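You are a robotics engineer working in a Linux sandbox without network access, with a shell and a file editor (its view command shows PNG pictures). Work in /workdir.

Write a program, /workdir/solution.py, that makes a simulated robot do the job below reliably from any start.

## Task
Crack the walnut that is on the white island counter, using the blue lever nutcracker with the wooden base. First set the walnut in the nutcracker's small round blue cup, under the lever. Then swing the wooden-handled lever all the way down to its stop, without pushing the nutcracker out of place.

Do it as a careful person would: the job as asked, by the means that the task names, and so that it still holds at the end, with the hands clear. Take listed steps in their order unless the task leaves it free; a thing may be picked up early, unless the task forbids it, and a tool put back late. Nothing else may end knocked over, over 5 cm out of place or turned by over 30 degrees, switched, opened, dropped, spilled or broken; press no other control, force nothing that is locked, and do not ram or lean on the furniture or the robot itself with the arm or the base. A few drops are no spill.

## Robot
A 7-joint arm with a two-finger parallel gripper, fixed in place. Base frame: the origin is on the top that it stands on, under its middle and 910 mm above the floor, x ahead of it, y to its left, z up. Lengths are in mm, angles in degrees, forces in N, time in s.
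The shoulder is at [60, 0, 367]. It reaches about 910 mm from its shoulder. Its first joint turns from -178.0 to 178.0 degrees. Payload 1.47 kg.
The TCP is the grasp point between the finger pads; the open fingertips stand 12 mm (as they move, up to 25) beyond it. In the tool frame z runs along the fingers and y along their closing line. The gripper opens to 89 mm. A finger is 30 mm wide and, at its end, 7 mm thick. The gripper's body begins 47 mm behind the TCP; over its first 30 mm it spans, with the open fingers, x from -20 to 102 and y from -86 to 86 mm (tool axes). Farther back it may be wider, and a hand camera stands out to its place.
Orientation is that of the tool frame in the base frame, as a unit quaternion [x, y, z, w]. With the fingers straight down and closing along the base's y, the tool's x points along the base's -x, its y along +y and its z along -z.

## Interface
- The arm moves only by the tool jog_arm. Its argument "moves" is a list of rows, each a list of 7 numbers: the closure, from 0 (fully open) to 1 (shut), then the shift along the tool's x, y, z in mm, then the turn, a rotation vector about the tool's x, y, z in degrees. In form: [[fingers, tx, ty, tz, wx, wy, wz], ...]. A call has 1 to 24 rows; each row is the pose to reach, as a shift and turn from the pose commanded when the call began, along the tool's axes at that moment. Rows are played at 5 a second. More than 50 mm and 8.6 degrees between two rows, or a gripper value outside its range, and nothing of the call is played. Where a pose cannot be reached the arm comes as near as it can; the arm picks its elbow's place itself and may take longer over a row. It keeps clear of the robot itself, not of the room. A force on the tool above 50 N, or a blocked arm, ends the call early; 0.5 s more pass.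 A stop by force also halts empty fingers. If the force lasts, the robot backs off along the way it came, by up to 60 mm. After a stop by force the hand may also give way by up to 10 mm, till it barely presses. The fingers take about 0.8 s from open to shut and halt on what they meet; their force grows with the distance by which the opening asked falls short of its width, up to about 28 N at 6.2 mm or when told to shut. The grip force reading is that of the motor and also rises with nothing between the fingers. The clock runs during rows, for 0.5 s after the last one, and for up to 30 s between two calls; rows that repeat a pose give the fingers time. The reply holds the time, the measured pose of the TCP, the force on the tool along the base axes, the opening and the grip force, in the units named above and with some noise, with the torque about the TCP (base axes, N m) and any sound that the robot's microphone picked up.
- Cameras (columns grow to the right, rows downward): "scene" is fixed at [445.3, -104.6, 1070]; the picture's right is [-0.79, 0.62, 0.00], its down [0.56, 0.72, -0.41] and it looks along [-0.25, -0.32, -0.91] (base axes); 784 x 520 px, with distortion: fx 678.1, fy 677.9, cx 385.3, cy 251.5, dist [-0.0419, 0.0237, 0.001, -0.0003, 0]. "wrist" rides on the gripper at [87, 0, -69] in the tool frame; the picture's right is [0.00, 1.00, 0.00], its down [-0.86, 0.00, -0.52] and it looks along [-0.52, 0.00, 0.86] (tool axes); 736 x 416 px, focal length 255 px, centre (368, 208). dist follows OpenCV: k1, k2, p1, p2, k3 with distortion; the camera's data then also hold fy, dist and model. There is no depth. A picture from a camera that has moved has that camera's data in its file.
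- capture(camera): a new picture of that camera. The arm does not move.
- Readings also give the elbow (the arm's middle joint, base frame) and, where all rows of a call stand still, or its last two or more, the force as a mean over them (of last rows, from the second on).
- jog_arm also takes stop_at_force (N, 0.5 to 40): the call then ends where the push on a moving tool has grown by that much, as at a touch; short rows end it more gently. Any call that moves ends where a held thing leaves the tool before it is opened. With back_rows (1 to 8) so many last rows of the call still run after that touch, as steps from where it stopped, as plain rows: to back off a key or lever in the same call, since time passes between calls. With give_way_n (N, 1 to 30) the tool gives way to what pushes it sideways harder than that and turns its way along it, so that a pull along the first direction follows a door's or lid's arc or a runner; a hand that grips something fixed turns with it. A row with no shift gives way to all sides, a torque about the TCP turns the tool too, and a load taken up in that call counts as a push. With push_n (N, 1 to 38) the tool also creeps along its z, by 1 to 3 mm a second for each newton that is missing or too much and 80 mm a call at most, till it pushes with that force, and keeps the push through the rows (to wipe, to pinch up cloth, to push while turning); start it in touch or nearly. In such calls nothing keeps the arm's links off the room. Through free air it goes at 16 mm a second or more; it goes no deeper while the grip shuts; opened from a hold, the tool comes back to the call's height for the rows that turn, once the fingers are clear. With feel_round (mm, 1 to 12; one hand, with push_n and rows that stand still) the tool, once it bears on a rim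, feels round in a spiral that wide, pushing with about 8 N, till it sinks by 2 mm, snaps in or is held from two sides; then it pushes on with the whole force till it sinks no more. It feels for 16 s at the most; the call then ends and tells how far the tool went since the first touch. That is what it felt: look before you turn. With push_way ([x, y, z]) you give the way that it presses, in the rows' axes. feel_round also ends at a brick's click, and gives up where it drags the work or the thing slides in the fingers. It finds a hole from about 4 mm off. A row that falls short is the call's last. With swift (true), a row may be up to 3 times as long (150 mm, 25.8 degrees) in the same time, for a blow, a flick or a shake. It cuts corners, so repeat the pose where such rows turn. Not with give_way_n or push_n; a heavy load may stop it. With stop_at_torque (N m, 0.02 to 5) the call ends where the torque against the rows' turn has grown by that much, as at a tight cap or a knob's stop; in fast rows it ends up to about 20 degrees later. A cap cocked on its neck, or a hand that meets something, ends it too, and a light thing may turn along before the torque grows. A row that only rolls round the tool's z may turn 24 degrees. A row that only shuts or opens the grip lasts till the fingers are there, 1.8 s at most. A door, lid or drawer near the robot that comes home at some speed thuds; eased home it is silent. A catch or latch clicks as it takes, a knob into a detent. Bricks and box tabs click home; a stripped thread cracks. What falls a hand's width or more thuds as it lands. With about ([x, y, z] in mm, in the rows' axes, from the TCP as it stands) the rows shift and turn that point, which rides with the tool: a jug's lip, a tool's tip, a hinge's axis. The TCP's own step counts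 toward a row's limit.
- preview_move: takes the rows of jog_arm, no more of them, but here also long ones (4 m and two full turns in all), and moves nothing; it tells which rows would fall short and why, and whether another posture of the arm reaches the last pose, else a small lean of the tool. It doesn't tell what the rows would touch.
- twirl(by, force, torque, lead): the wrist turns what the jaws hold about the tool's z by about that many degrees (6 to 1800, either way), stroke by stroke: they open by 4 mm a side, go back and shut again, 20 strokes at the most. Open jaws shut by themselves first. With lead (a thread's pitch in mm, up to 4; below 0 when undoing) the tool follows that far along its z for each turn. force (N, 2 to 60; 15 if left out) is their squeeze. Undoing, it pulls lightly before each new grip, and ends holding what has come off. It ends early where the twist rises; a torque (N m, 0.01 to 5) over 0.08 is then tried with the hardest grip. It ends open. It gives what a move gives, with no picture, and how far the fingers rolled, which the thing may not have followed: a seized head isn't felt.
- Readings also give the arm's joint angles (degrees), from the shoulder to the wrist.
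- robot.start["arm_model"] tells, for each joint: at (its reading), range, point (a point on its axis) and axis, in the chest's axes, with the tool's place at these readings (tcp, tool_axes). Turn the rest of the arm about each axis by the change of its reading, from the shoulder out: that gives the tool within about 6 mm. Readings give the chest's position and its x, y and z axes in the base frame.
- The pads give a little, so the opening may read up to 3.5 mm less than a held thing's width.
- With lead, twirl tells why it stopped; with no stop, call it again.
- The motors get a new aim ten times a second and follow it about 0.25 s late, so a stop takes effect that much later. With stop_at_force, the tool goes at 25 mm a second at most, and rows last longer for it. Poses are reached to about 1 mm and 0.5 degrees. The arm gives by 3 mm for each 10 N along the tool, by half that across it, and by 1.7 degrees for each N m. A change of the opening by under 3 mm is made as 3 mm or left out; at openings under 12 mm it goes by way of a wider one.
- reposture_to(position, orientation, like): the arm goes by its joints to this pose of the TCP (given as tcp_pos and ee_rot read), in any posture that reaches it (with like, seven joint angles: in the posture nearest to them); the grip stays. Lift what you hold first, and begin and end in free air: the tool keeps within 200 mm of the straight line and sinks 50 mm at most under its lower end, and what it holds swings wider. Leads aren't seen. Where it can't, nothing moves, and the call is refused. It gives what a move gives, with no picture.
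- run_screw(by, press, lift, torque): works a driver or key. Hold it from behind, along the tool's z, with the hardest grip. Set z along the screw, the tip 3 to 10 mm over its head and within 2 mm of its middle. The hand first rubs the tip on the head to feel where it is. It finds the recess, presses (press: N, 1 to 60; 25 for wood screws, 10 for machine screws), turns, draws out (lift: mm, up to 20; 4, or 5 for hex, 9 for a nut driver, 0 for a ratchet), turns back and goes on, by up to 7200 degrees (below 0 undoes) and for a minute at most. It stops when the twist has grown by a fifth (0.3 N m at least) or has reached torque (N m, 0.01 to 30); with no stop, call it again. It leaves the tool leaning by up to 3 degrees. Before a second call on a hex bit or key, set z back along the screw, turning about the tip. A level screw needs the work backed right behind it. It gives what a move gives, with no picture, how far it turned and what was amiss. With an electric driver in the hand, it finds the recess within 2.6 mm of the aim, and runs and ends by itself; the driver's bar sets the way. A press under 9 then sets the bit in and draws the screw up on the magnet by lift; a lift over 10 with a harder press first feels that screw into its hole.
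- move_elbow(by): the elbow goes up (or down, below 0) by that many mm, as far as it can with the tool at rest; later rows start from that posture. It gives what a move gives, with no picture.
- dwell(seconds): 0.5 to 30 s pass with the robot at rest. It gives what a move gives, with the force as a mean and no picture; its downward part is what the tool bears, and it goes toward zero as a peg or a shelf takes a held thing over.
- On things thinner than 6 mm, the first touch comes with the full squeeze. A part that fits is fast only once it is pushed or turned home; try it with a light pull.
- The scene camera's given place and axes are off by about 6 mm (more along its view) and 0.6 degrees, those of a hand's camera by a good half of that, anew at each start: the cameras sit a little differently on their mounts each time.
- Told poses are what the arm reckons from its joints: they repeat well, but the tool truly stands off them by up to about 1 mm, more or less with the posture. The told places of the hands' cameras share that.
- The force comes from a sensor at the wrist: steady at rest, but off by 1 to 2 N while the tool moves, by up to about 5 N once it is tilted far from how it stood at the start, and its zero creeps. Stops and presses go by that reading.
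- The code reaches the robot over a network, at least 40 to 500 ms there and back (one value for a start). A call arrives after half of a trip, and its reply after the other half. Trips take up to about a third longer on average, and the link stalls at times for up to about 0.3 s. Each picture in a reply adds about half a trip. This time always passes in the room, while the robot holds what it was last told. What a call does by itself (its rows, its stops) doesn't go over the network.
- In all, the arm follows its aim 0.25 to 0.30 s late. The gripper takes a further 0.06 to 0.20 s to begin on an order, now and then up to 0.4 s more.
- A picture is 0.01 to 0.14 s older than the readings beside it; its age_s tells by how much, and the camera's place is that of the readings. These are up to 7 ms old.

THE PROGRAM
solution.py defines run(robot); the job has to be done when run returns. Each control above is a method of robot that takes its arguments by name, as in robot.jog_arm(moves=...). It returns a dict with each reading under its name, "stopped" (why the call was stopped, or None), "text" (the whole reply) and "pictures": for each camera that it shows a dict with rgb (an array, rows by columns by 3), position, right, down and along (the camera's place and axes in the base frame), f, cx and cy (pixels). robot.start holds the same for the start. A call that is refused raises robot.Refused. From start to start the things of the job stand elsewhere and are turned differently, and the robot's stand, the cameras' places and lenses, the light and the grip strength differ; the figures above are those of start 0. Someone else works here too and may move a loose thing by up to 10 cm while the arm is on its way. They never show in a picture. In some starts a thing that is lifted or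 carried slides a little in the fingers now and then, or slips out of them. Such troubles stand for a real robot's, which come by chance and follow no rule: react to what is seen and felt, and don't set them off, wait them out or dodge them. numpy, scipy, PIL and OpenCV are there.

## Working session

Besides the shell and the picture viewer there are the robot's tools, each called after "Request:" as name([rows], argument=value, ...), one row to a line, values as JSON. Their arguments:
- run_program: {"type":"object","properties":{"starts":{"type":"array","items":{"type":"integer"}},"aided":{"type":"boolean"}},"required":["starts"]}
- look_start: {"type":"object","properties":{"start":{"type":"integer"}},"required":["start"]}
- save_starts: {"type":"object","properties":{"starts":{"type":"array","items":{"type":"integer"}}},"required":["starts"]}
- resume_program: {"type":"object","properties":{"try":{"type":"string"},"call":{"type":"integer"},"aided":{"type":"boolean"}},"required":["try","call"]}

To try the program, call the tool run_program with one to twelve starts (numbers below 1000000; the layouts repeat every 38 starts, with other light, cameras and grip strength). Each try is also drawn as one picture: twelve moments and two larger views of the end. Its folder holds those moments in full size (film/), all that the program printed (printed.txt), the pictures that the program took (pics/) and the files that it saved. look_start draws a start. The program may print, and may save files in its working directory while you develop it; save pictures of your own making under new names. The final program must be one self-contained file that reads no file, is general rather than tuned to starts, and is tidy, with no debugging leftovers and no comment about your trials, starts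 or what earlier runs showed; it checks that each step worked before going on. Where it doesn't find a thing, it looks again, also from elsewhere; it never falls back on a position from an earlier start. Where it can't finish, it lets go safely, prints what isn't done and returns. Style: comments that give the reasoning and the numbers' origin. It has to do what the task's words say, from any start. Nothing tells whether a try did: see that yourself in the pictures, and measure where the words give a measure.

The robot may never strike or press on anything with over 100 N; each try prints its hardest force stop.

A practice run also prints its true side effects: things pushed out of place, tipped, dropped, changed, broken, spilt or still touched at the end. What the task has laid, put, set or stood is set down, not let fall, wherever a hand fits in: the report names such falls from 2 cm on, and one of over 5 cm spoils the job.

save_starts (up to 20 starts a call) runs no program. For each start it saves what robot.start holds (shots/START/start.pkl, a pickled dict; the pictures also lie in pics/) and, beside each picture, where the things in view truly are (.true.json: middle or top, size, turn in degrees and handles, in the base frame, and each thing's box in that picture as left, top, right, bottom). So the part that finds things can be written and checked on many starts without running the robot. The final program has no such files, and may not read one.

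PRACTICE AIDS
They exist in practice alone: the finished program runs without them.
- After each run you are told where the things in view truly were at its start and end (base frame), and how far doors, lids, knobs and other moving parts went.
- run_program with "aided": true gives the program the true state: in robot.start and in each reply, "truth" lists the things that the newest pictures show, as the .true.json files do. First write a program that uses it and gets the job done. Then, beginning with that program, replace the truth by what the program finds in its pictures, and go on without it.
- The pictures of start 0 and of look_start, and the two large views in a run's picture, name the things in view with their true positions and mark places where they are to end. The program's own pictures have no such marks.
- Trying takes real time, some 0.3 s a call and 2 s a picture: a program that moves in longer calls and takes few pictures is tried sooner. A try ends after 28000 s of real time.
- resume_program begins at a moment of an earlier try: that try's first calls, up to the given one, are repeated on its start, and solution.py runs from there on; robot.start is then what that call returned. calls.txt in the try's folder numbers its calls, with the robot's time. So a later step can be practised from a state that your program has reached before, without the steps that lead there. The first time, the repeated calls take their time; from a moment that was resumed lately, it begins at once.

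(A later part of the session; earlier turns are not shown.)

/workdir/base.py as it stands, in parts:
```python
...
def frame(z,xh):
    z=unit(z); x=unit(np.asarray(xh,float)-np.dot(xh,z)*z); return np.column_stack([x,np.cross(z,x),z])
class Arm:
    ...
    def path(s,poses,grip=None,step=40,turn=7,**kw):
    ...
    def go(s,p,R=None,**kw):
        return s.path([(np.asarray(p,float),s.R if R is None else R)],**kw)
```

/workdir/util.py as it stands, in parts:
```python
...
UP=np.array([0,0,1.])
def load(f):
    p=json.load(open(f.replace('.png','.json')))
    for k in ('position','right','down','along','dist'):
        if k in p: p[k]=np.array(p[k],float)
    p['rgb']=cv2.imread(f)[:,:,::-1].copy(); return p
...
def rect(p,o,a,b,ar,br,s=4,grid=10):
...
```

```bash
cd /workdir; grep -v '^{' runs/006_start16/printed.txt | sed -e 's/would fall short: //; s/no clear posture reaches the last pose from here/NOPOST/; s/degrees about the base axes//; s/it does with the tool turned by/lean/' | cut -c1-170
```

```text
[160. -21.  15.]
at [ 300.3 -200.2  300.2] err [ 0.3 -0.2  0.2] [-0.08  0.24 -0.16] [-34.9, -29.7, -4.4, 149.0, -2.8, 60.8, 52.8] [0.1, -0.1, 0.4] 88.8 3.2 []
at [ 299.8 -200.1  250.5] err [-0.2 -0.1  0.5] [ 0.09  0.21 -0.03] [-26.4, -25.8, -13.4, 154.3, -7.5, 51.3, 11.3] [0.1, 0.0, 0.3] 88.8 5.3 []
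1 -90 0 row 1, 2, 3 (row 1: joint 4 at its end (1 is at the shoulder); short by 55.0 mm and 11.0 degrees; NOPOST)
1 -90 15 row 1, 2, 3 (row 1: the arm would meet the robot's body; short by 20.0 mm and 4.0 degrees; NOPOST)
1 -90 25 row 1, 2, 3 (row 1: the arm would meet the robot's body; short by 21.0 mm and 5.0 degrees; NOPOST)
1 -90 35 row 1, 2, 3 (row 1: the arm would meet the robot's body; short by 22.0 mm and 6.0 degrees; NOPOST)
1 -90 45 row 1, 2, 3 (row 1: the arm would meet the robot's body; short by 5.0 mm and 1.0 degrees; NOPOST)
1 -60 0 row 1, 2, 3 (row 1: joint 4 at its end (1 is at the shoulder); short by 34.0 mm and 2.0 degrees; NOPOST)
1 -60 15 row 2, 3 (row 2: the arm would meet the robot's body; short by 48.0 mm and 0.0 degrees; NOPOST)
1 -60 25 row 2, 3 (row 2: the arm would meet the robot's body; short by 35.0 mm and 0.0 degrees; NOPOST)
1 -60 35 row 2, 3 (row 2: the arm would meet the robot's body; short by 23.0 mm and 0.0 degrees; NOPOST; lean [10.0, 26.0, 12.0] )
1 -60 45 row 2, 3 (row 2: the arm would meet the robot's body; short by 12.0 mm and 0.0 degrees; NOPOST; lean [-11.0, 18.0, 21.0] )
1 -40 0 row 1, 2, 3 (row 1: the arm would meet the robot's body; short by 33.0 mm and 1.0 degrees; NOPOST)
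1 -40 15 row 2, 3 (row 2: joint 4 at its end (1 is at the shoulder); short by 27.0 mm and 0.0 degrees; NOPOST; lean [-2.0, 29.0, 5.0] )
1 -40 25 row 3 (row 3: the arm would meet the robot's body; short by 61.0 mm and 0.0 degrees; NOPOST; lean [-1.0, 14.0, 4.0] )
1 -40 35 row 3 (row 3: the arm would meet the robot's body; short by 14.0 mm and 0.0 degrees; NOPOST; lean [-9.0, 8.0, 9.0] )
1 -40 45 every row is in reach
1 -20 0 row 1, 2, 3 (row 1: the arm would meet the robot's body; short by 34.0 mm and 4.0 degrees; NOPOST; lean [-13.0, 27.0, 0.0] )
1 -20 15 row 3 (row 3: the arm would meet the robot's body; short by 29.0 mm and 0.0 degrees; NOPOST; lean [-6.0, 13.0, 3.0] )
1 -20 25 every row is in reach
1 -20 35 every row is in reach
1 -20 45 every row is in reach
1 0 0 row 1, 2, 3 (row 1: the arm would meet the robot's body; short by 40.0 mm and 7.0 degrees; NOPOST; lean [0.0, 30.0, 0.0] )
1 0 15 row 3 (row 3: the arm would meet the robot's body; short by 32.0 mm and 0.0 degrees; NOPOST; lean [-10.0, 11.0, 3.0] )
1 0 25 every row is in reach
1 0 35 every row is in reach
1 0 45 every row is in reach
-1 -90 0 row 1, 2, 3 (row 1: joint 2, 4 at its end (1 is at the shoulder); short by 53.0 mm and 30.0 degrees; NOPOST)
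-1 -90 15 row 1, 2, 3 (row 1: the arm would meet the robot's body; short by 17.0 mm and 10.0 degrees; NOPOST)
-1 -90 25 row 1, 2, 3 (row 1: the arm would meet the robot's body; short by 25.0 mm and 16.0 degrees; NOPOST)
-1 -90 35 row 1, 2, 3 (row 1: the arm would meet the robot's body; short by 28.0 mm and 18.0 degrees; NOPOST)
-1 -90 45 row 1, 2, 3 (row 1: the arm would meet the robot's body; short by 27.0 mm and 17.0 degrees; NOPOST)
-1 -60 0 row 1, 2, 3 (row 1: joint 4 at its end (1 is at the shoulder); short by 33.0 mm and 24.0 degrees; NOPOST)
-1 -60 15 row 2, 3 (row 2: the arm would meet the robot's body; short by 48.0 mm and 0.0 degrees; NOPOST)
-1 -60 25 row 2, 3 (row 2: the arm would meet the robot's body; short by 35.0 mm and 0.0 degrees; NOPOST)
-1 -60 35 row 2, 3 (row 2: the arm would meet the robot's body; short by 23.0 mm and 0.0 degrees; NOPOST; lean [10.0, 26.0, 12.0] )
-1 -60 45 row 2, 3 (row 2: the arm would meet the robot's body; short by 12.0 mm and 0.0 degrees; NOPOST; lean [-11.0, 18.0, 21.0] )
-1 -40 0 row 1, 2, 3 (row 1: joint 4, 7 at its end (1 is at the shoulder); short by 54.0 mm and 41.0 degrees; NOPOST)
-1 -40 15 row 2, 3 (row 2: the arm would meet the robot's body; short by 54.0 mm and 0.0 degrees; NOPOST; lean [-2.0, 29.0, 5.0] )
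-1 -40 25 row 2, 3 (row 2: the arm would meet the robot's body; short by 43.0 mm and 0.0 degrees; NOPOST; lean [-1.0, 29.0, 9.0] )
-1 -40 35 row 3 (row 3: the arm would meet the robot's body; short by 24.0 mm and 0.0 degrees; NOPOST; lean [0.0, 14.0, 6.0] )
-1 -40 45 every row is in reach
-1 -20 0 row 1, 2, 3 (row 1: the arm would meet the robot's body; short by 51.0 mm and 35.0 degrees; NOPOST)
-1 -20 15 row 2, 3 (row 2: the arm would meet the robot's body; short by 37.0 mm and 0.0 degrees; NOPOST; lean [10.0, 28.0, 0.0] )
-1 -20 25 row 2, 3 (row 2: the arm would meet the robot's body; short by 35.0 mm and 0.0 degrees; NOPOST; lean [-11.0, 27.0, 9.0] )
-1 -20 35 row 3 (row 3: the arm would meet the robot's body; short by 20.0 mm and 0.0 degrees; NOPOST; lean [-5.0, 13.0, 6.0] )
-1 -20 45 every row is in reach
-1 0 0 row 1, 2, 3 (row 1: the arm would meet the robot's body; short by 49.0 mm and 27.0 degrees; NOPOST)
-1 0 15 row 2, 3 (row 2: the arm would meet the robot's body; short by 44.0 mm and 0.0 degrees; NOPOST; lean [0.0, 30.0, 0.0] )
-1 0 25 row 3 (row 3: the arm would meet the robot's body; short by 61.0 mm and 0.0 degrees; NOPOST; lean [-19.0, 21.0, 9.0] )
-1 0 35 row 3 (row 3: the arm would meet the robot's body; short by 21.0 mm and 0.0 degrees; NOPOST; lean [-9.0, 11.0, 6.0] )
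-1 0 45 every row is in reach
```

```bash
cd /workdir; python3 - <<'E'
from util import *
o=np.array([445.7,-402.8,0]);u=np.array([-1,1,0])/2**.5;v=np.cross(UP,u)
D='runs/004_start0/pics/%s_wrist.png'
a=rect(load(D%'007'),o+UP*38,u,v,(-90,50),(-65,65),s=4.5)
b=rect(load(D%'027'),o+UP*38,u,v,(-90,50),(-65,65),s=4.5)
c=rect(load('shots/10/pics/000_scene.png'),o+UP*24,u,v,(-90,50),(-65,65),s=4.5)
d=rect(load(D%'025'),o-u*40,v,UP,(-70,70),(0,130),s=4.5)
e=rect(load(D%'032'),o-u*48,v,UP,(-70,70),(0,130),s=4.5)
f=rect(load('shots/9/pics/000_wrist.png'),np.array([481,-438,82.]),u,v,(-90,50),(-65,65),s=4.5)
cv2.imwrite('pics/r1.png',np.vstack([np.hstack([a,b,c]),np.hstack([d,e,f])]))
E
```

```text
(no output)
```

View /workdir/pics/r1.png

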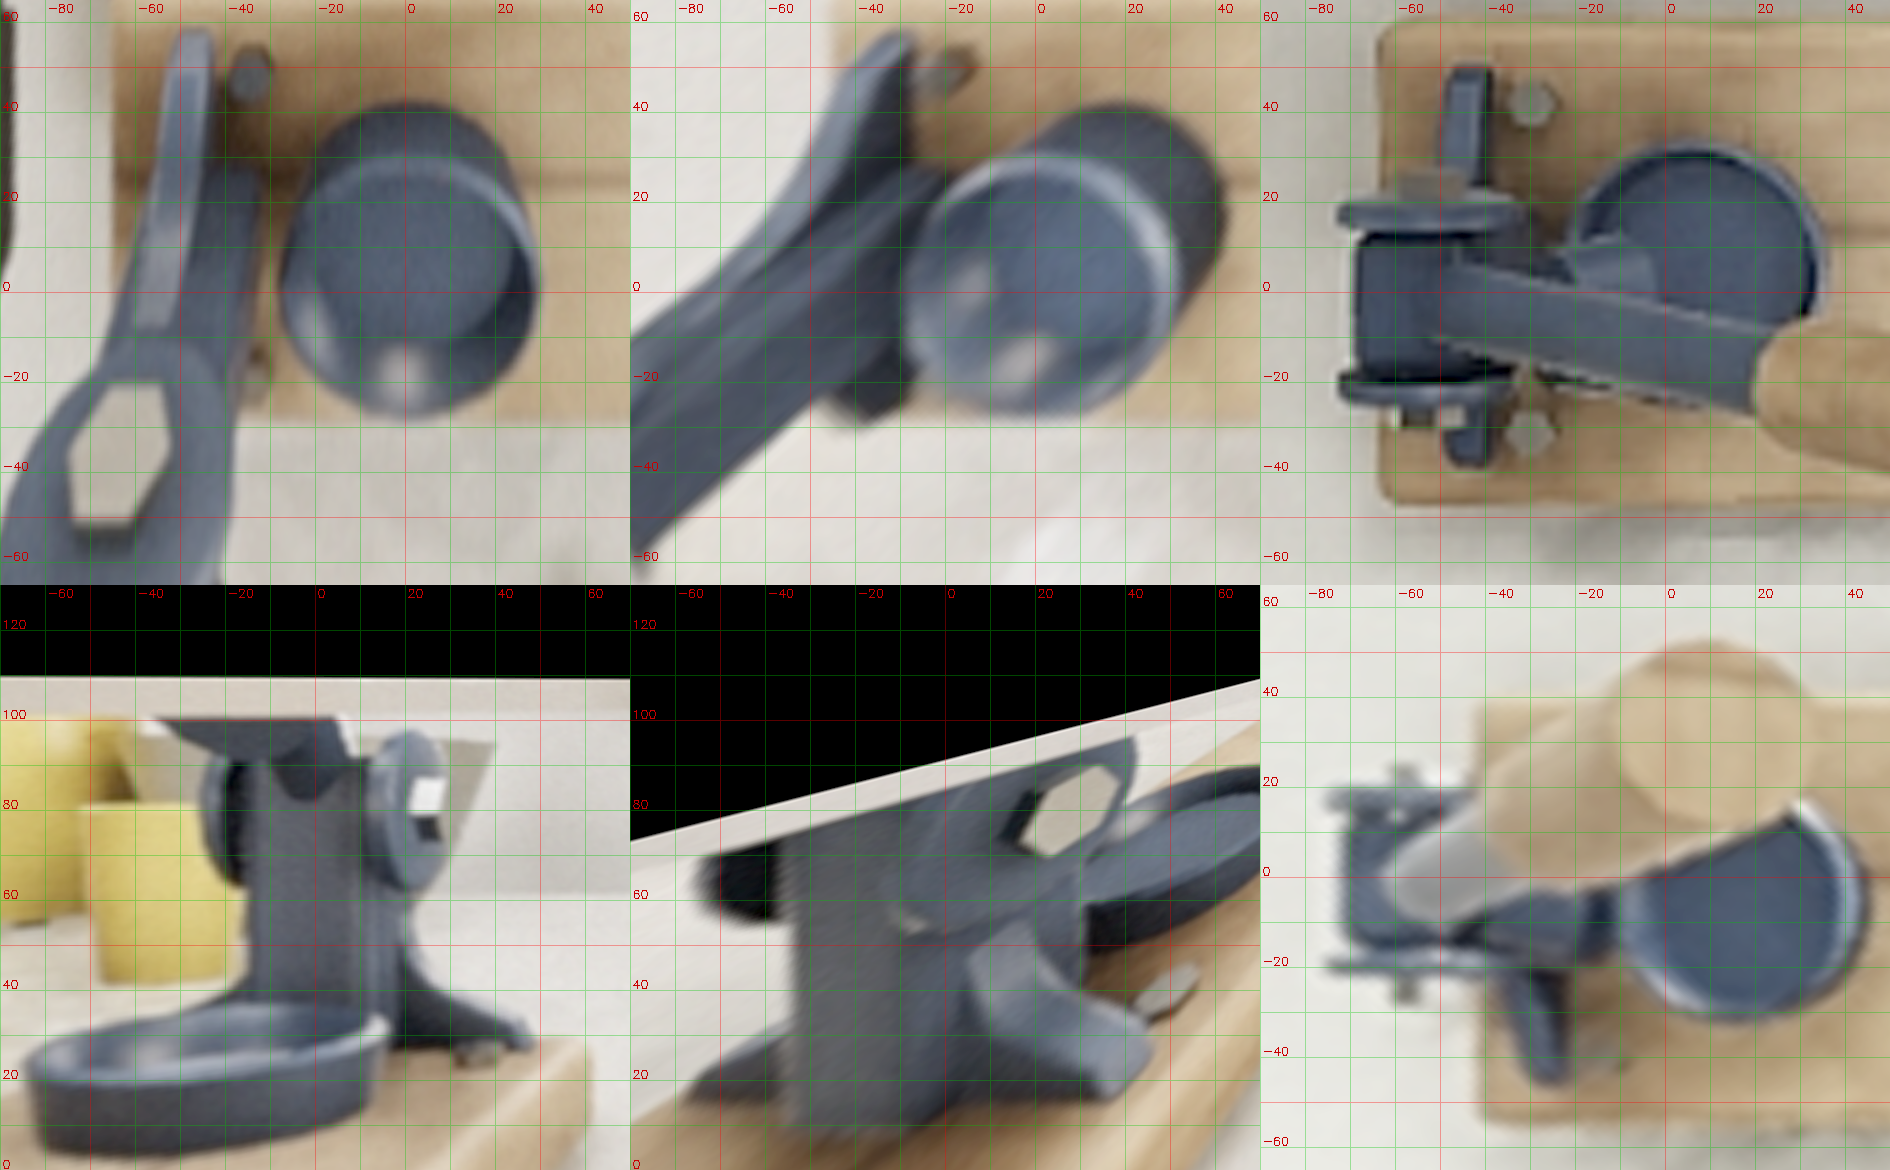

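```bash
cd /workdir; cat > geo.py <<'E'
import numpy as np
UP=np.array([0,0,1.])
def unit(v):
    v=np.asarray(v,float); return v/np.linalg.norm(v)
def lean(az,tilt,flip=1):
    a,t=np.radians([az,tilt]); h=np.array([np.cos(a),np.sin(a),0]); z=-(h*np.sin(t)+UP*np.cos(t)); x=flip*(h*np.cos(t)-UP*np.sin(t))
    return np.column_stack([x,np.cross(z,x),z])
def tip(w): return 12+np.sqrt(55**2-(w/2-8.7)**2)-42
def hull(a,b,step=6):
    a=np.array(a,float);b=np.array(b,float)
    return a,b
def bar(p,q,hx,hy,step=6):
    # swept rectangle from p to q; cross-section half sizes hx, hy (start,end)
    p=np.array(p,float);q=np.array(q,float);n=int(np.linalg.norm(q-p)/step)+2;out=[]
    for t in np.linspace(0,1,n):
        a=hx[0]+(hx[1]-hx[0])*t;b=hy[0]+(hy[1]-hy[0])*t
        X,Y=np.meshgrid(np.linspace(-a,a,int(2*a/step)+2),np.linspace(-b,b,int(2*b/step)+2))
        m=(np.abs(X)>a-1e-6)|(np.abs(Y)>b-1e-6)|(t in(0,1))
        out.append(np.stack([X[m],Y[m],0*X[m]],1)+p+(q-p)*t)
    return np.vstack(out)
def hand(w):
    t=tip(w);P={}
    ky=np.interp(w,[0,36,89],[52,68,87]);kz=np.interp(w,[0,36,89],[-38,-46,-70])
    f=[];k=[]
    for s in(1,-1):
        f+= [bar([0,s*(w/2+3.5),t],[0,s*(w/2+3.5),t-41],(15,15),(3.5,3.5),4),bar([0,s*(w/2+10.5),t-10],[0,s*(w/2+10.5),t-41],(9,9),(3.5,3.5),4)]
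        k+= [bar([0,s*(w/2+11),t-41],[0,s*22,-50],(15,15),(6,6)),bar([0,s*(w/2+12),t-44],[0,s*(ky-6),kz],(10,7),(6,6)),bar([0,s*(ky-6),kz],[0,s*45,-85],(7,7),(6,6))]
    P['fing']=np.vstack(f);P['knuck']=np.vstack(k)
    P['body']=np.vstack([bar([0,0,-47],[0,0,-155],(22,38),(52,46)),bar([0,0,-155],[0,0,-300],(40,45),(45,45))])
    P['box']=bar([-45,0,-85],[-45,0,-125],(13,13),(17,17))
    cam=np.array([[x,y,z] for z,x in[(-88,111),(-67,98),(-79,74),(-100,88)] for y in(-14,0,14)])
    P['cam']=np.vstack([cam,bar([35,0,-122],[80,0,-92],(5,5),(5,5))])
    return P
def box(P,lo,hi):
    d=np.maximum(np.array(lo)-P,P-np.array(hi)); return np.linalg.norm(np.maximum(d,0),axis=-1)+np.minimum(d.max(-1),0)
def cyl(P,a,b,r):
    a=np.array(a,float);b=np.array(b,float);L=np.linalg.norm(b-a);e=(b-a)/L;t=(P-a)@e
    d=np.stack([np.linalg.norm(P-a-t[...,None]*e,axis=-1)-r,np.abs(t-L/2)-L/2],-1); return np.linalg.norm(np.maximum(d,0),axis=-1)+np.minimum(d.max(-1),0)
def cracker(P):
    pv=np.array([-48,0,82.]);a=np.radians(50);e=np.array([np.cos(a),0,np.sin(a)]);n=np.array([np.sin(a),0,-np.cos(a)])
    return dict(board=box(P,(-75,-55,0),(210,55,24)),post=np.minimum(box(P,(-64,-16,24),(-33,16,82)),box(P,(-53,-44,24),(-43,44,45))),
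      cheek=np.minimum(cyl(P,pv+[0,-21,0],pv+[0,21,0],19),cyl(P,pv+[0,-27,0],pv+[0,27,0],8)),ram=cyl(P,pv+48*e,pv+48*e+20*n,16),rod=cyl(P,pv,pv+160*e,8),handle=cyl(P,pv+160*e,pv+267*e,13))
if __name__=='__main__':
  H=hand(48)
  for az in (0,15,30,40,50,60,75,90):
    for tilt in (25,30,35,40,45):
        R=lean(az,tilt);res=[]
        for lift in (0,10):
          c=np.array([0,0,52.+lift])-R@[6,0,16]
          for k,p in H.items():
            for n,d in cracker(p@R.T+c).items():
                if not(k=='fing' and n=='board'): res.append((round(d.min(),1),k,n))
        res.sort(); seen=[];o=[]
        for r in res:
            if r[1:] not in seen: seen.append(r[1:]);o.append(r)
        print(az,tilt,' '.join('%.1f %s/%s'%r for r in o[:3]))
E
python3 geo.py
```

```text
0 25 -12.6 body/handle -7.4 body/rod -2.5 body/ram
0 30 -12.6 body/handle -7.9 box/rod -5.1 body/rod
0 35 -12.7 body/handle -8.0 box/rod -6.9 body/rod
0 40 -11.6 body/handle -6.8 box/rod 1.8 body/rod
0 45 -7.9 box/rod -1.6 box/handle 5.7 body/handle
15 25 -11.5 body/handle -7.3 body/rod -2.5 body/ram
15 30 -12.3 body/handle -7.3 box/rod -7.0 body/rod
15 35 -11.9 body/handle -7.5 body/rod -7.2 box/rod
15 40 -8.5 body/handle -6.1 box/rod 1.6 box/handle
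15 45 -6.0 box/rod -3.2 box/handle 5.1 fing/cheek
30 25 -11.9 body/handle -6.2 body/rod -3.2 body/ram
30 30 -12.4 body/handle -7.4 body/rod -7.3 box/rod
30 35 -12.3 body/handle -7.6 box/rod -3.8 body/rod
30 40 -7.5 box/rod -1.5 body/handle -0.1 fing/cheek
30 45 -6.5 box/rod -0.6 fing/cheek -0.5 box/handle
40 25 -12.6 body/handle -6.8 body/rod -3.9 body/ram
40 30 -11.2 body/handle -7.2 box/rod -7.1 body/rod
40 35 -8.6 body/handle -5.7 box/rod -3.1 fing/post
40 40 -5.9 box/rod -2.6 fing/post -2.2 fing/cheek
40 45 -3.9 box/rod -2.6 fing/cheek -2.0 fing/post
50 25 -10.9 body/handle -7.7 body/rod -5.4 box/rod
50 30 -10.9 body/handle -6.6 box/rod -5.6 body/rod
50 35 -7.8 box/rod -4.3 fing/post -4.0 fing/cheek
50 40 -5.4 box/rod -3.9 fing/post -3.8 fing/cheek
50 45 -3.8 fing/cheek -3.4 fing/post 1.5 box/rod
60 25 -7.8 fing/cheek -7.3 body/rod -6.7 box/rod
60 30 -7.3 fing/cheek -6.4 box/rod -5.6 fing/post
60 35 -6.7 fing/cheek -5.1 fing/post -4.3 box/rod
60 40 -6.4 fing/cheek -4.6 fing/post -2.1 box/rod
60 45 -6.0 fing/cheek -4.1 fing/post 6.0 fing/rod
75 25 -9.6 fing/cheek -7.6 knuck/cheek -6.9 fing/post
75 30 -9.2 fing/cheek -7.0 knuck/cheek -6.7 fing/post
75 35 -9.0 fing/cheek -6.4 fing/post -5.5 knuck/cheek
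75 40 -8.7 fing/cheek -6.2 fing/post -4.7 knuck/cheek
75 45 -8.3 fing/cheek -5.9 fing/post -1.8 knuck/cheek
90 25 -11.2 knuck/cheek -9.0 fing/cheek -7.9 knuck/rod
90 30 -10.3 knuck/cheek -9.0 fing/cheek -7.0 fing/rod
90 35 -10.4 knuck/cheek -9.0 fing/cheek -5.9 fing/rod
90 40 -9.5 knuck/cheek -9.0 fing/cheek -5.0 fing/post
90 45 -9.0 fing/cheek -8.2 knuck/cheek -5.0 fing/post
```

```bash
cd /workdir; cat > srch.py <<'E'
from geo import *
from scipy.spatial.transform import Rotation as Rot
H=hand(45)
out=[]
for flip in (1,-1):
 for az in (0,10,20,25,30,35,40,50,60):
  for tilt in ((45,50,55,60) if flip==1 else (60,70,80)):
   for roll in (-15,0,15):
     R=lean(az,tilt,flip)@Rot.from_euler('z',roll,degrees=True).as_matrix();res=[]
     g=np.array([3*flip,0,16])
     low=(((H['fing']-g)@R.T)[:,2]).min()
     zc=max(47,39-low)
     for lift in (0,max(0,58-zc)):
          c=np.array([0,0,zc+lift])-R@g
          for k,p in H.items():
            Q=p@R.T+c
            res.append((round(Q[:,2].min(),1),k,'table'))
            for n,d in cracker(Q).items():
                res.append((round(d.min(),1),k,n))
     res.sort(); seen=[];o=[]
     for r in res:
            if r[1:] not in seen: seen.append(r[1:]);o.append(r)
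     out.append((o[0][0],flip,az,tilt,roll,round(zc),' '.join('%.1f %s/%s'%r for r in o[:4])))
out.sort(reverse=True)
for o in [o for o in out if o[1]==1][:22]+[o for o in out if o[1]==-1][:6]: print(*o)
E
python3 srch.py
```

```text
8.2 1 30 50 15 58 8.2 fing/post 10.1 box/rod 10.8 fing/cheek 14.7 cam/board
7.6 1 25 50 15 58 7.6 box/rod 10.4 fing/post 12.5 fing/cheek 14.7 cam/board
6.2 1 35 55 15 59 6.2 fing/post 7.3 cam/board 8.4 fing/cheek 15.0 fing/board
5.9 1 35 50 15 58 5.9 fing/post 9.4 fing/cheek 12.6 box/rod 15.0 fing/board
5.7 1 35 45 15 58 5.7 fing/post 7.7 box/rod 10.0 fing/cheek 12.2 body/handle
5.4 1 30 45 15 58 5.4 box/rod 7.9 fing/post 9.6 body/handle 11.7 fing/cheek
5.2 1 20 50 15 58 5.2 box/rod 11.6 box/handle 12.6 fing/post 14.1 fing/cheek
4.4 1 30 55 15 59 4.4 cam/board 8.6 fing/post 10.0 fing/cheek 15.0 fing/board
4.4 1 25 55 15 59 4.4 cam/board 10.8 fing/post 11.7 fing/cheek 15.0 fing/board
4.4 1 20 55 15 59 4.4 cam/board 13.0 fing/post 13.1 box/rod 13.5 fing/cheek
4.4 1 10 55 15 59 4.4 cam/board 9.8 box/rod 14.1 fing/cheek 14.2 box/handle
4.4 1 10 55 -15 59 4.4 cam/board 5.8 fing/cheek 9.7 fing/post 10.2 box/rod
4.4 1 0 55 15 59 4.4 cam/board 8.6 box/rod 9.9 fing/cheek 12.2 box/handle
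4.4 1 0 55 -15 59 4.4 cam/board 8.6 box/rod 9.9 fing/cheek 12.2 box/handle
4.1 1 25 50 0 53 4.1 box/rod 5.9 fing/cheek 6.1 fing/post 7.9 box/handle
3.6 1 30 50 0 53 3.6 fing/post 4.7 fing/cheek 5.0 box/rod 9.4 cam/board
3.5 1 40 55 15 59 3.5 fing/post 7.3 fing/cheek 8.2 cam/board 15.0 fing/board
3.2 1 40 50 15 58 3.2 fing/post 8.1 fing/cheek 15.0 fing/board 15.1 box/rod
3.1 1 25 45 15 58 3.1 box/rod 6.5 body/handle 10.1 fing/post 10.8 box/handle
3.1 1 20 50 0 53 3.1 box/rod 5.7 box/handle 7.5 fing/cheek 8.4 fing/post
3.0 1 40 45 15 58 3.0 fing/post 8.4 fing/cheek 9.8 box/rod 14.1 body/handle
2.9 1 20 55 -15 59 2.9 fing/cheek 4.4 cam/board 5.8 fing/post 11.3 fing/ram
13.1 -1 20 70 15 60 13.1 fing/cheek 14.8 fing/post 15.0 fing/board 16.0 box/board
13.1 -1 20 60 15 59 13.1 fing/cheek 13.5 fing/post 13.9 cam/rod 15.0 fing/board
12.2 -1 10 70 15 60 12.2 cam/rod 13.1 cam/handle 15.0 fing/board 16.0 box/board
11.3 -1 25 60 15 59 11.3 fing/cheek 11.3 fing/post 15.0 fing/board 16.7 cam/rod
11.0 -1 25 70 15 60 11.0 fing/cheek 12.6 fing/post 15.0 fing/board 16.0 box/board
9.0 -1 30 70 15 60 9.0 fing/cheek 10.1 fing/post 15.0 fing/board 16.6 box/board
```

```bash
cd /workdir; cat > srch.py <<'E'
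from geo import *
from scipy.spatial.transform import Rotation as Rot
H=hand(46)
out=[]
flip=-1
for az in (10,15,20,25,30,35):
  for tilt in (55,60,65,70,75):
   for roll in (0,5,10,15,20):
     R=lean(az,tilt,flip)@Rot.from_euler('z',roll,degrees=True).as_matrix();res=[]
     g=np.array([-7,0,15.5])
     low=(((H['fing']-g)@R.T)[:,2]).min()
     zc=max(47,39-low); h=lean(az,90)[:,2]*-1
     for off in ([0,0,zc],[0,0,60],h*20+[0,0,60],h*50+[0,0,60],h*90+[0,0,60]):
          c=np.array(off)-R@g
          for k,p in H.items():
            Q=p@R.T+c
            res.append((round(Q[:,2].min(),1),k,'table'))
            for n,d in cracker(Q).items():
                if (k,n)!=('fing','board'): res.append((round(d.min(),1),k,n))
     res.sort(); seen=[];o=[]
     for r in res:
            if r[1:] not in seen: seen.append(r[1:]);o.append(r)
     out.append((o[0][0],az,tilt,roll,round(zc,1),' '.join('%.1f %s/%s'%r for r in o[:4])))
out.sort(reverse=True)
for roll in (0,5,10,15,20):
  for o in [o for o in out if o[3]==roll][:4]: print(*o)
E
python3 srch.py
```

```text
1.4 30 75 0 48.7 1.4 box/board 2.9 fing/cheek 7.5 fing/post 10.7 cam/rod
1.4 25 75 0 48.7 1.4 box/board 4.7 fing/cheek 8.1 cam/rod 8.2 cam/handle
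1.4 20 75 0 48.7 1.4 box/board 4.6 cam/handle 6.3 cam/rod 7.2 fing/cheek
1.4 15 75 0 48.7 1.4 box/board 2.2 cam/handle 5.6 cam/rod 9.7 fing/cheek
4.5 25 70 5 51.5 4.5 fing/cheek 5.2 cam/rod 7.8 cam/handle 9.3 fing/post
3.2 25 75 5 51.2 3.2 box/board 5.6 fing/cheek 10.7 fing/post 12.1 cam/rod
3.1 30 75 5 51.2 3.1 fing/cheek 3.8 box/board 8.4 fing/post 15.4 cam/rod
3.0 25 60 5 52.0 3.0 fing/cheek 4.4 cam/rod 6.8 fing/post 7.4 cam/handle
8.4 20 70 10 53.9 8.4 fing/cheek 10.4 cam/rod 12.3 fing/post 13.1 cam/handle
7.7 20 65 10 54.1 7.7 fing/cheek 9.0 cam/rod 11.2 fing/post 13.6 cam/handle
7.1 15 70 10 53.9 7.1 cam/rod 8.3 cam/handle 10.6 fing/cheek 14.3 box/board
6.8 20 60 10 54.1 6.8 cam/rod 7.3 fing/cheek 10.1 fing/post 10.5 cam/handle
12.7 10 70 15 56.2 12.7 cam/rod 13.5 fing/ram 13.7 cam/handle 14.3 fing/cheek
12.0 10 65 15 56.3 12.0 cam/handle 12.9 cam/rod 13.1 fing/ram 13.7 fing/cheek
11.9 15 70 15 56.2 11.9 fing/cheek 14.2 fing/ram 15.8 fing/post 16.0 cam/rod
11.4 15 65 15 56.3 11.4 fing/cheek 13.9 fing/ram 14.9 fing/post 15.5 cam/rod
12.0 15 70 20 58.3 12.0 fing/ram 13.6 fing/cheek 17.0 fing/post 18.2 box/board
11.7 15 65 20 58.3 11.7 fing/ram 13.3 fing/cheek 16.3 fing/post 21.0 knuck/ram
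11.2 20 70 20 58.3 11.2 fing/cheek 12.6 fing/ram 14.3 fing/post 18.2 box/board
11.2 10 70 20 58.3 11.2 fing/ram 14.8 fing/cheek 18.2 box/board 18.8 fing/post
```

```bash
cd /workdir; cat base.py > solution.py; sed -n '/^def lean/,/^def hull/p' geo.py | grep -v '^def hull' >> solution.py; cat >> solution.py <<'E'
def G(w): return float(np.clip(1-w/88.8,0,1))
def run(robot):
    a=Arm(robot)
    T={t['name']:t for t in robot.start['truth']}
    w=np.array(T['walnut']['centre'])
    cup=np.array(T['nutcracker anvil']['top']); piv=np.array(T['nutcracker lever']['pivot'])
    u=unit((cup-piv)*[1,1,0]); v=np.cross(UP,u); C=np.column_stack([u,v,UP]); o=cup*[1,1,0]
    def tr(r): print([(t['name'],t.get('centre'),t.get('tilt'),t.get('now')) for t in r['truth'] if t['name'] in('walnut','nutcracker lever','nutcracker')])
    def cap(c='wrist'): tr(robot.capture(camera=c))
    az=np.degrees(np.arctan2(w[1],w[0]-60))
    R=lean(az,10); g=np.array([-5,0,15.])
    a.go(w-R@g+UP*200+unit((w-[60,0,0])*[1,1,0])*60,R); cap()
    a.go(w-R@g-R[:,2]*50,grip=G(58)); cap()
    a.go(w-R@g,step=15); cap()
    a.path([(a.p,a.R)]*5,grip=G(20)); print(a.last['text']); cap()
    a.go(a.p+UP*45,step=20); cap()
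    Rp=C@lean(15,65,-1)@Rot.from_euler('z',15,degrees=True).as_matrix(); h=C@-lean(15,90)[:,2]
    a.go(o+h*230+UP*60-R@g,R)
    a.go(o+h*130+UP*62-Rp@g,Rp); cap(); cap('scene')
    a.go(o+h*60+UP*62-Rp@g,Rp,step=20); cap()
    a.go(o+UP*62-Rp@g,Rp,step=10,stop_at_force=5); cap(); cap('scene')
    a.go(o+UP*44-Rp@g,Rp,step=2,stop_at_force=3); cap()
    a.go(a.p+UP*2)
    a.path([(a.p,a.R)]*4,grip=G(44)); cap()
    a.go(a.p+UP*8,step=4); cap()
    a.go(a.p+h*80+UP*10,step=15); cap()
    a.go(a.p+h*60+v*80+UP*30); cap();cap('scene')
    def lev(deg,r=235,off=12):
        t=np.radians(deg); e=u*np.cos(t)+UP*np.sin(t); n=-u*np.sin(t)+UP*np.cos(t)
        k=np.radians(max(deg,0)*0.6); z=u*np.sin(k)-UP*np.cos(k)
        return piv+e*r+n*off-z*25,frame(z,v)
    a.go(o+u*220+v*100+UP*200,frame(-UP,v),grip=1)
    a.go(o+u*220+v*100+UP*380)
    a.go(*lev(50,off=50)); cap()
    a.go(*lev(50,off=20),step=10); cap()
    for d in list(range(48,10,-6))+list(np.arange(10,-9,-1.0)):
        ok=a.go(*lev(d),step=6); print(d,a.last['text'].split('chest axes')[1][60:],a.last['torque']); tr(a.last)
        if d in (6,0,-3,-5,-8): cap()
        if not ok or a.last['ft_force'][2]>45: break
    cap('scene')
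    a.go(a.p+UP*15,step=5); cap()
    a.go(a.p+UP*100,grip=0); cap()
    a.go(o+u*20+v*110+UP*130,frame(-UP,v)); cap(); robot.dwell(seconds=3); cap('scene')
E
```

```text
(no output)
```

Request:
run_program(starts=[0], aided=true)

```text
start 0: the program ran to its end; ended at 103 s after 73 calls; force stops 0; side effects: none; picture: runs/007_start0/film.png
truly, at the start (base frame, mm): walnut middle [141.0, -199.0, 15.0], turned -3.0 degrees; nutcracker anvil top [446.0, -403.0, 32.0], turned -135.0 degrees; nutcracker lever middle [406.0, -364.0, 204.0], turned to -0.0 degrees (shut 0.0, open 55.0)
truly, at the end (base frame, mm): nutcracker anvil top [446.0, -403.0, 32.0], turned -135.0 degrees; nutcracker lever middle [406.0, -364.0, 204.0], turned to -0.0 degrees (shut 0.0, open 55.0); nutcracker middle [398.0, -355.0, 51.0], turned -135.0 degrees; napkin drawer middle [401.0, -320.0, -145.0], slid to 0.0 (shut 0.0, open 316.0); waffle iron switch middle [661.0, -371.0, 27.0], turned to -0.0 degrees (shut 0.0, open 44.0); batter jug middle [518.0, -188.0, 63.0], turned -105.0 degrees; waffle iron lid middle [733.0, -257.0, 92.0], turned to -0.0 degrees (shut 0.0, open 102.0); waffle iron middle [733.0, -257.0, 37.0], turned -45.0 degrees
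truly, parts that move: nutcracker lever turns from 0 (shut) to 55 (open) degrees: -0 at the start, -0 to 51.1 on the way, -0 at the end; napkin drawer slides from 0 (shut) to 316 (open) mm: 0 at the start, 0 to 0 on the way, 0 at the end; cookie mold drawer slides from 0 (shut) to 316 (open) mm: 0 at the start, 0 to 0 on the way, 0 at the end; waffle iron switch turns from 0 (shut) to 44 (open) degrees: -0 at the start, -0 to -0 on the way, -0 at the end; waffle iron lid turns from 0 (shut) to 102 (open) degrees: -0 at the start, -0 to -0 on the way, -0 at the end
24.0, 84.0], None, 49.1), ('nutcracker', [398.0, -355.0, 51.0], 0, None)]
at [ 314.1 -270.9  121.5] err [ 0.5 -0.3 14.8] [-0.28  0.38  0.03] [-32.6, 7.3, -13.5, 149.4, 3.3, 23.7, 86.0] [-8.4, 10.0, 37.7] 0.0 85.5 []
-3.0 , 1.0]] [0.19, 0.27, -0.01]
[('walnut', [449.0, -396.0, 47.0], 76, None), ('nutcracker lever', [366.0, -324.0, 83.0], None, 49.4), ('nutcracker', [398.0, -355.0, 51.0], 0, None)]
[('walnut', [449.0, -396.0, 47.0], 75, None), ('nutcracker lever', [366.0, -324.0, 82.0], None, 49.5), ('nutcracker', [398.0, -355.0, 51.0], 0, None)]
at [ 314.2 -270.8  118.1] err [ 0.6 -0.2 15.5] [-0.28  0.38  0.03] [-32.6, 8.0, -13.4, 149.4, 3.8, 23.0, 85.7] [-9.2, 10.3, 39.6] 0.0 87.3 []
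-4.0 , 1.0]] [0.26, 0.29, 0.0]
[('walnut', [450.0, -397.0, 47.0], 73, None), ('nutcracker lever', [366.0, -324.0, 80.0], None, 50.3), ('nutcracker', [398.0, -355.0, 51.0], 0, None)]
at [ 314.1 -270.9  115.6] err [ 0.4 -0.2 17.1] [-0.03  0.36  0.03] [-32.6, 8.5, -13.3, 149.2, 4.1, 22.8, 85.4] [-11.8, 12.8, 46.2] 0.0 88.5 []
-5.0 , 1.0]] [0.31, 0.37, 0.03]
[('walnut', [450.0, -398.0, 46.0], 73, None), ('nutcracker lever', [366.0, -324.0, 79.0], None, 50.8), ('nutcracker', [398.0, -355.0, 51.0], 0, None)]
[('walnut', [450.0, -398.0, 46.0], 74, None), ('nutcracker lever', [366.0, -324.0, 78.0], None, 50.9), ('nutcracker', [398.0, -355.0, 51.0], 0, None)]
[('walnut', [450.0, -398.0, 46.0], 74, None), ('nutcracker lever', [366.0, -324.0, 78.0], None, 51.1), ('nutcracker', [398.0, -355.0, 51.0], 0, None)]
at [ 314.8 -271.6  130.1] err [ 1.1 -0.9 16.6] [-0.13  0.32 -0.08] [-32.1, 5.7, -14.1, 149.2, 2.4, 25.4, 86.7] [1.3, -1.1, 3.0] 0.0 91.8 []
[('walnut', [449.0, -397.0, 48.0], 75, None), ('nutcracker lever', [367.0, -324.0, 88.0], None, 47.4), ('nutcracker', [398.0, -355.0, 51.0], 0, None)]
at [ 314.9 -270.7  229.1] err [ 1.2  0.  15.6] [-0.22  0.53  0.03] [-32.0, -10.4, -14.5, 145.3, -4.4, 45.1, 91.9] [0.3, 0.0, 1.5] 88.8 94.7 []
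[('walnut', [448.0, -398.0, 48.0], 79, None), ('nutcracker lever', [384.0, -341.0, 167.0], None, 17.6), ('nutcracker', [398.0, -355.0, 51.0], 0, None)]
at [ 354.4 -467.4  145.4] err [ 0.3 -0.8 15.4] [-0.01  0.62  0.03] [-42.1, 31.0, -16.9, 108.0, 11.9, 43.0, 69.5] [0.2, -0.1, 0.1] 88.8 97.5 []
[('walnut', [66613.0, -38006.0, -100907.0], 79, None), ('nutcracker lever', [406.0, -364.0, 204.0], None, -0.0), ('nutcracker', [398.0, -355.0, 51.0], 0, None)]
[('nutcracker lever', [406.0, -364.0, 204.0], None, -0.0), ('nutcracker', [398.0, -355.0, 51.0], 0, None)]
```

```bash
cd /workdir; grep -v '^chest\|^elbow\|^ee_rot\|^joint' runs/007_start0/printed.txt | sed -e "s/, ('nutcracker', \[398.0, -355.0, 51.0\], 0, None)//; s/'nutcracker lever', \[[^]]*\], None,/lev/; s/\[\([-0-9.]*, \)\{6\}[-0-9.]*\]/J/" | cut -c1-150 | awk '/^-?[0-9.]+ , 1.0/{next} {print}' | head -90; python3 - <<'E'
import cv2,glob,numpy as np
fs=sorted(glob.glob('runs/007_start0/pics/*wrist.png'))
ims=[]
for f in fs[1:]:
    im=cv2.imread(f)[60:,110:626].copy(); cv2.putText(im,f.split('/')[-1][:3],(5,25),0,0.8,(0,255,0),2); ims.append(im)
print(len(ims))
ims=ims[:1]+ims[2:4]+ims[5:13]+ims[14:]
while len(ims)%4: ims.append(ims[0]*0)
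cv2.imwrite(f'pics/ex_0.jpg',np.vstack([np.hstack(ims[i:i+4]) for i in range(0,len(ims),4)]))
E
```

```text
at [ 166.  -261.5  228.9] err [-0.5  0.  -0. ] [-0.15 -0.06 -0.29] J [-0.3, 0.2, -0.1] 88.8 4.2 []
[('walnut', [141.0, -199.0, 15.0], 0, None), (lev -0.0)]
at [ 146.9 -214.4   78.5] err [-0.2 -0.4  0.4] [-0.01  0.11 -0.03] J [-0.1, 0.1, -0.2] 58.0 6.6 []
[('walnut', [141.0, -199.0, 15.0], 0, None), (lev -0.0)]
at [ 143.6 -206.8   29. ] err [-0.2 -0.8  0.1] [-0.01  0.11 -0.03] J [0.4, 0.3, 0.1] 58.0 8.9 []
[('walnut', [141.0, -199.0, 15.0], 0, None), (lev -0.0)]
at [ 143.4 -206.7   29.2] err [-0.4 -0.7  0.3] [-0.18  0.07  0.04] J [0.4, 0.2, -0.2] 37.2 11.9 []
clock: 11.9
tcp_pos: [143.4, -206.7, 29.2]
ft_force: [0.4, 0.2, -0.2]
mean force: [0.35, 0.2, -0.09]
torque: [-0.04, 0.06, 0.02]
gripper_width: 37.2
grip_force: 27.8
[('walnut', [140.0, -199.0, 15.0], 1, None), (lev -0.0)]
at [ 144.  -206.3   73.9] err [ 0.2 -0.3 -0. ] [-0.18  0.07  0.04] J [0.2, -0.2, -0.7] 37.2 14.1 []
[('walnut', [141.0, -199.0, 60.0], 1, None), (lev -0.0)]
at [ 250.3 -295.    73.7] err [ 0.6 -0.  -0.2] [-0.02  0.1   0.03] J [0.1, 0.0, -0.5] 37.2 16.5 []
at [ 322.5 -334.7   73. ] err [-0.3 -1.4  0.3] [-0.06 -0.17 -0.2 ] J [-1.5, -0.6, -0.7] 37.2 19.8 []
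[('walnut', [333.0, -339.0, 61.0], 75, None), (lev -0.0)]
[('walnut', [333.0, -338.0, 61.0], 75, None), (lev -0.0)]
at [ 383.7 -368.6   72.6] err [ 0.3 -0.3 -0.1] [ 0.07 -0.11 -0.15] J [-1.6, -1.3, -0.7] 37.2 22.8 []
[('walnut', [394.0, -373.0, 61.0], 75, None), (lev -0.0)]
at [ 435.2 -398.7   72.8] err [-0.1 -0.4  0.1] [ 0.07 -0.11 -0.15] J [-1.8, -0.9, -0.6] 37.2 26.7 []
[('walnut', [446.0, -403.0, 62.0], 75, None), (lev -0.0)]
[('walnut', [446.0, -403.0, 61.0], 75, None), (lev -0.0)]
STOP clock: 30.3
tcp_pos: [435.5, -399.0, 63.3]
ft_force: [-1.1, -0.5, -0.1]
torque: [0.01, -0.16, 0.21]
gripper_width: 37.2
grip_force: 27.7
stopped in row 7: the force on the tool changed by as much as was asked; the commanded pose now lies on the row's line, as far along as the tool got
[('walnut', [446.0, -403.0, 52.0], 75, None), (lev -0.0)]
at [ 435.3 -399.2   65.4] err [-0.2 -0.2  0.1] [-0.03  0.03 -0.15] J [-1.3, -1.0, -0.6] 37.2 32.0 []
at [ 436.2 -398.3   65.4] err [0.7 0.7 0.1] [ 0.05 -0.13  0.07] J [0.5, 1.0, -0.3] 44.5 34.2 []
[('walnut', [448.0, -398.0, 49.0], 79, None), (lev -0.0)]
at [ 435.2 -399.1   73.8] err [-0.3 -0.1  0.5] [-0.03  0.03 -0.15] J [-1.8, -0.8, -0.7] 44.5 36.1 []
[('walnut', [449.0, -396.0, 49.0], 79, None), (lev -0.0)]
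at [ 366.4 -358.5   83.6] err [0.2 0.5 0.3] [-0.03  0.03 -0.15] J [-1.8, -1.0, -0.5] 44.5 39.0 []
[('walnut', [449.0, -395.0, 48.0], 79, None), (lev -0.0)]
at [ 257.8 -384.2  114.2] err [0.1 1.4 0.9] [-0.12  0.07 -0.21] J [-1.4, -0.5, -0.4] 44.5 41.2 []
[('walnut', [449.0, -395.0, 48.0], 79, None), (lev -0.0)]
[('walnut', [449.0, -395.0, 48.0], 79, None), (lev -0.0)]
at [ 220.3 -317.7  201. ] err [0.6 0.4 1. ] [-0.09  0.21 -0.23] J [0.5, -0.3, 0.0] 0.0 47.7 []
at [ 220.7 -317.1  380.3] err [1.  1.  0.3] [-0.24  0.27 -0.08] J [0.3, 0.4, -0.1] 0.0 49.8 []
at [ 410.2 -366.   316. ] err [1.1 0.1 0.2] [-0.28  0.02 -0.04] J [0.5, -0.6, -0.5] 0.0 51.9 []
[('walnut', [449.0, -395.0, 48.0], 79, None), (lev -0.0)]
at [ 392.7 -348.8  297.1] err [-0.2  1.1  0.6] [-0.14 -0.04 -0.08] J [0.2, 0.0, -0.7] 0.0 54.0 []
[('walnut', [449.0, -395.0, 48.0], 79, None), (lev -0.0)]
at [ 384.2 -339.9  286.7] err [0.6 0.7 0.1] [ 0.18  0.2  -0.08] J [1.4, -0.9, -0.6] 0.0 56.2 []
48  [0.11, 0.07, -0.01]
[('walnut', [449.0, -395.0, 48.0], 79, None), (lev 2.3)]
at [ 370.5 -326.   271.7] err [0.8 0.7 0.9] [ 0.14  0.13 -0.02] J [1.6, -1.2, -0.5] 0.0 58.3 []
42  [0.09, 0.14, 0.02]
[('walnut', [449.0, -395.0, 48.0], 79, None), (lev 8.2)]
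at [ 358.2 -313.5  254.2] err [1.1 0.6 1.1] [ 0.17  0.13 -0.12] J [1.1, -1.0, -0.1] 0.0 60.3 []
36  [0.0, 0.12, 0.04]
[('walnut', [449.0, -395.0, 48.0], 79, None), (lev 14.0)]
at [ 346.6 -302.9  234.5] err [ 0.8 -0.1  0.8] [-0.06  0.26 -0.09] J [1.4, -1.2, 0.2] 0.0 62.2 []
30  [0.07, 0.08, 0.01]
[('walnut', [449.0, -395.0, 48.0], 79, None), (lev 20.0)]
at [ 336.9 -292.7  213.4] err [0.9 0.3 0.6] [ 0.03  0.27 -0.07] J [0.2, -1.2, 1.1] 0.0 64.2 []
24  [0.01, 0.02, 0.01]
[('walnut', [449.0, -395.0, 48.0], 79, None), (lev 26.0)]
at [ 328.7 -284.9  191.1] err [ 0.8 -0.   0.5] [ 0.12  0.31 -0.1 ] J [0.4, -0.2, 1.0] 0.0 66.1 []
18  [0.02, 0.06, 0.01]
[('walnut', [449.0, -395.0, 48.0], 79, None), (lev 32.0)]
at [ 321.7 -278.1  168.1] err [0.3 0.3 0.7] [ 0.17  0.2  -0.09] J [0.5, 0.2, 1.7] 0.0 68.0 []
12  [0.04, 0.08, 0.01]
[('walnut', [449.0, -395.0, 48.0], 79, None), (lev 38.0)]
at [ 319.6 -276.4  160.1] err [-0.1  0.3  0.6] [-0.08  0.09 -0.13] J [1.1, -0.8, 1.0] 0.0 69.5 []
10.0  [0.04, 0.01, 0.0]
[('walnut', [449.0, -395.0, 48.0], 79, None), (lev 40.0)]
at [ 319.  -276.   156.6] err [ 0.1 -0.1  1.1] [ 0.05  0.02 -0.14] J [1.3, -0.7, 1.5] 0.0 70.6 []
9.0  [0.01, 0.04, 0.0]
[('walnut', [449.0, -395.0, 48.0], 79, None), (lev 40.9)]
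at [ 318.2 -274.5  152.8] err [0.1 0.6 1.3] [ 0.09  0.17 -0.14] J [-0.3, 0.3, 1.8] 0.0 71.7 []
8.0  [0.04, 0.08, 0.01]
[('walnut', [449.0, -395.0, 48.0], 79, None), (lev 41.8)]
at [ 318.  -274.1  148.9] err [0.6 0.3 1.4] [-0.24  0.02 -0.07] J [1.1, -0.6, 1.5] 0.0 72.9 []
7.0  [0.02, 0.02, 0.0]
[('walnut', [449.0, -395.0, 48.0], 79, None), (lev 42.8)]
at [ 316.8 -273.1  144.4] err [0.1 0.6 1. ] [-0.05  0.1  -0.07] J [0.4, -0.2, 1.2] 0.0 74.0 []
6.0  [-0.02, -0.06, 0.0]
[('walnut', [449.0, -395.0, 48.0], 79, None), (lev 43.9)]
[('walnut', [449.0, -395.0, 48.0], 79, None), (lev 43.9)]
at [ 316.6 -273.1  140.6] err [0.5 0.  1.2] [-0.02 -0.01 -0.08] J [1.6, -0.7, 1.8] 0.0 75.8 []
5.0  [0.02, 0.09, 0.01]
[('walnut', [449.0, -395.0, 48.0], 79, None), (lev 44.8)]
22
```

View /workdir/pics/ex_0.jpg

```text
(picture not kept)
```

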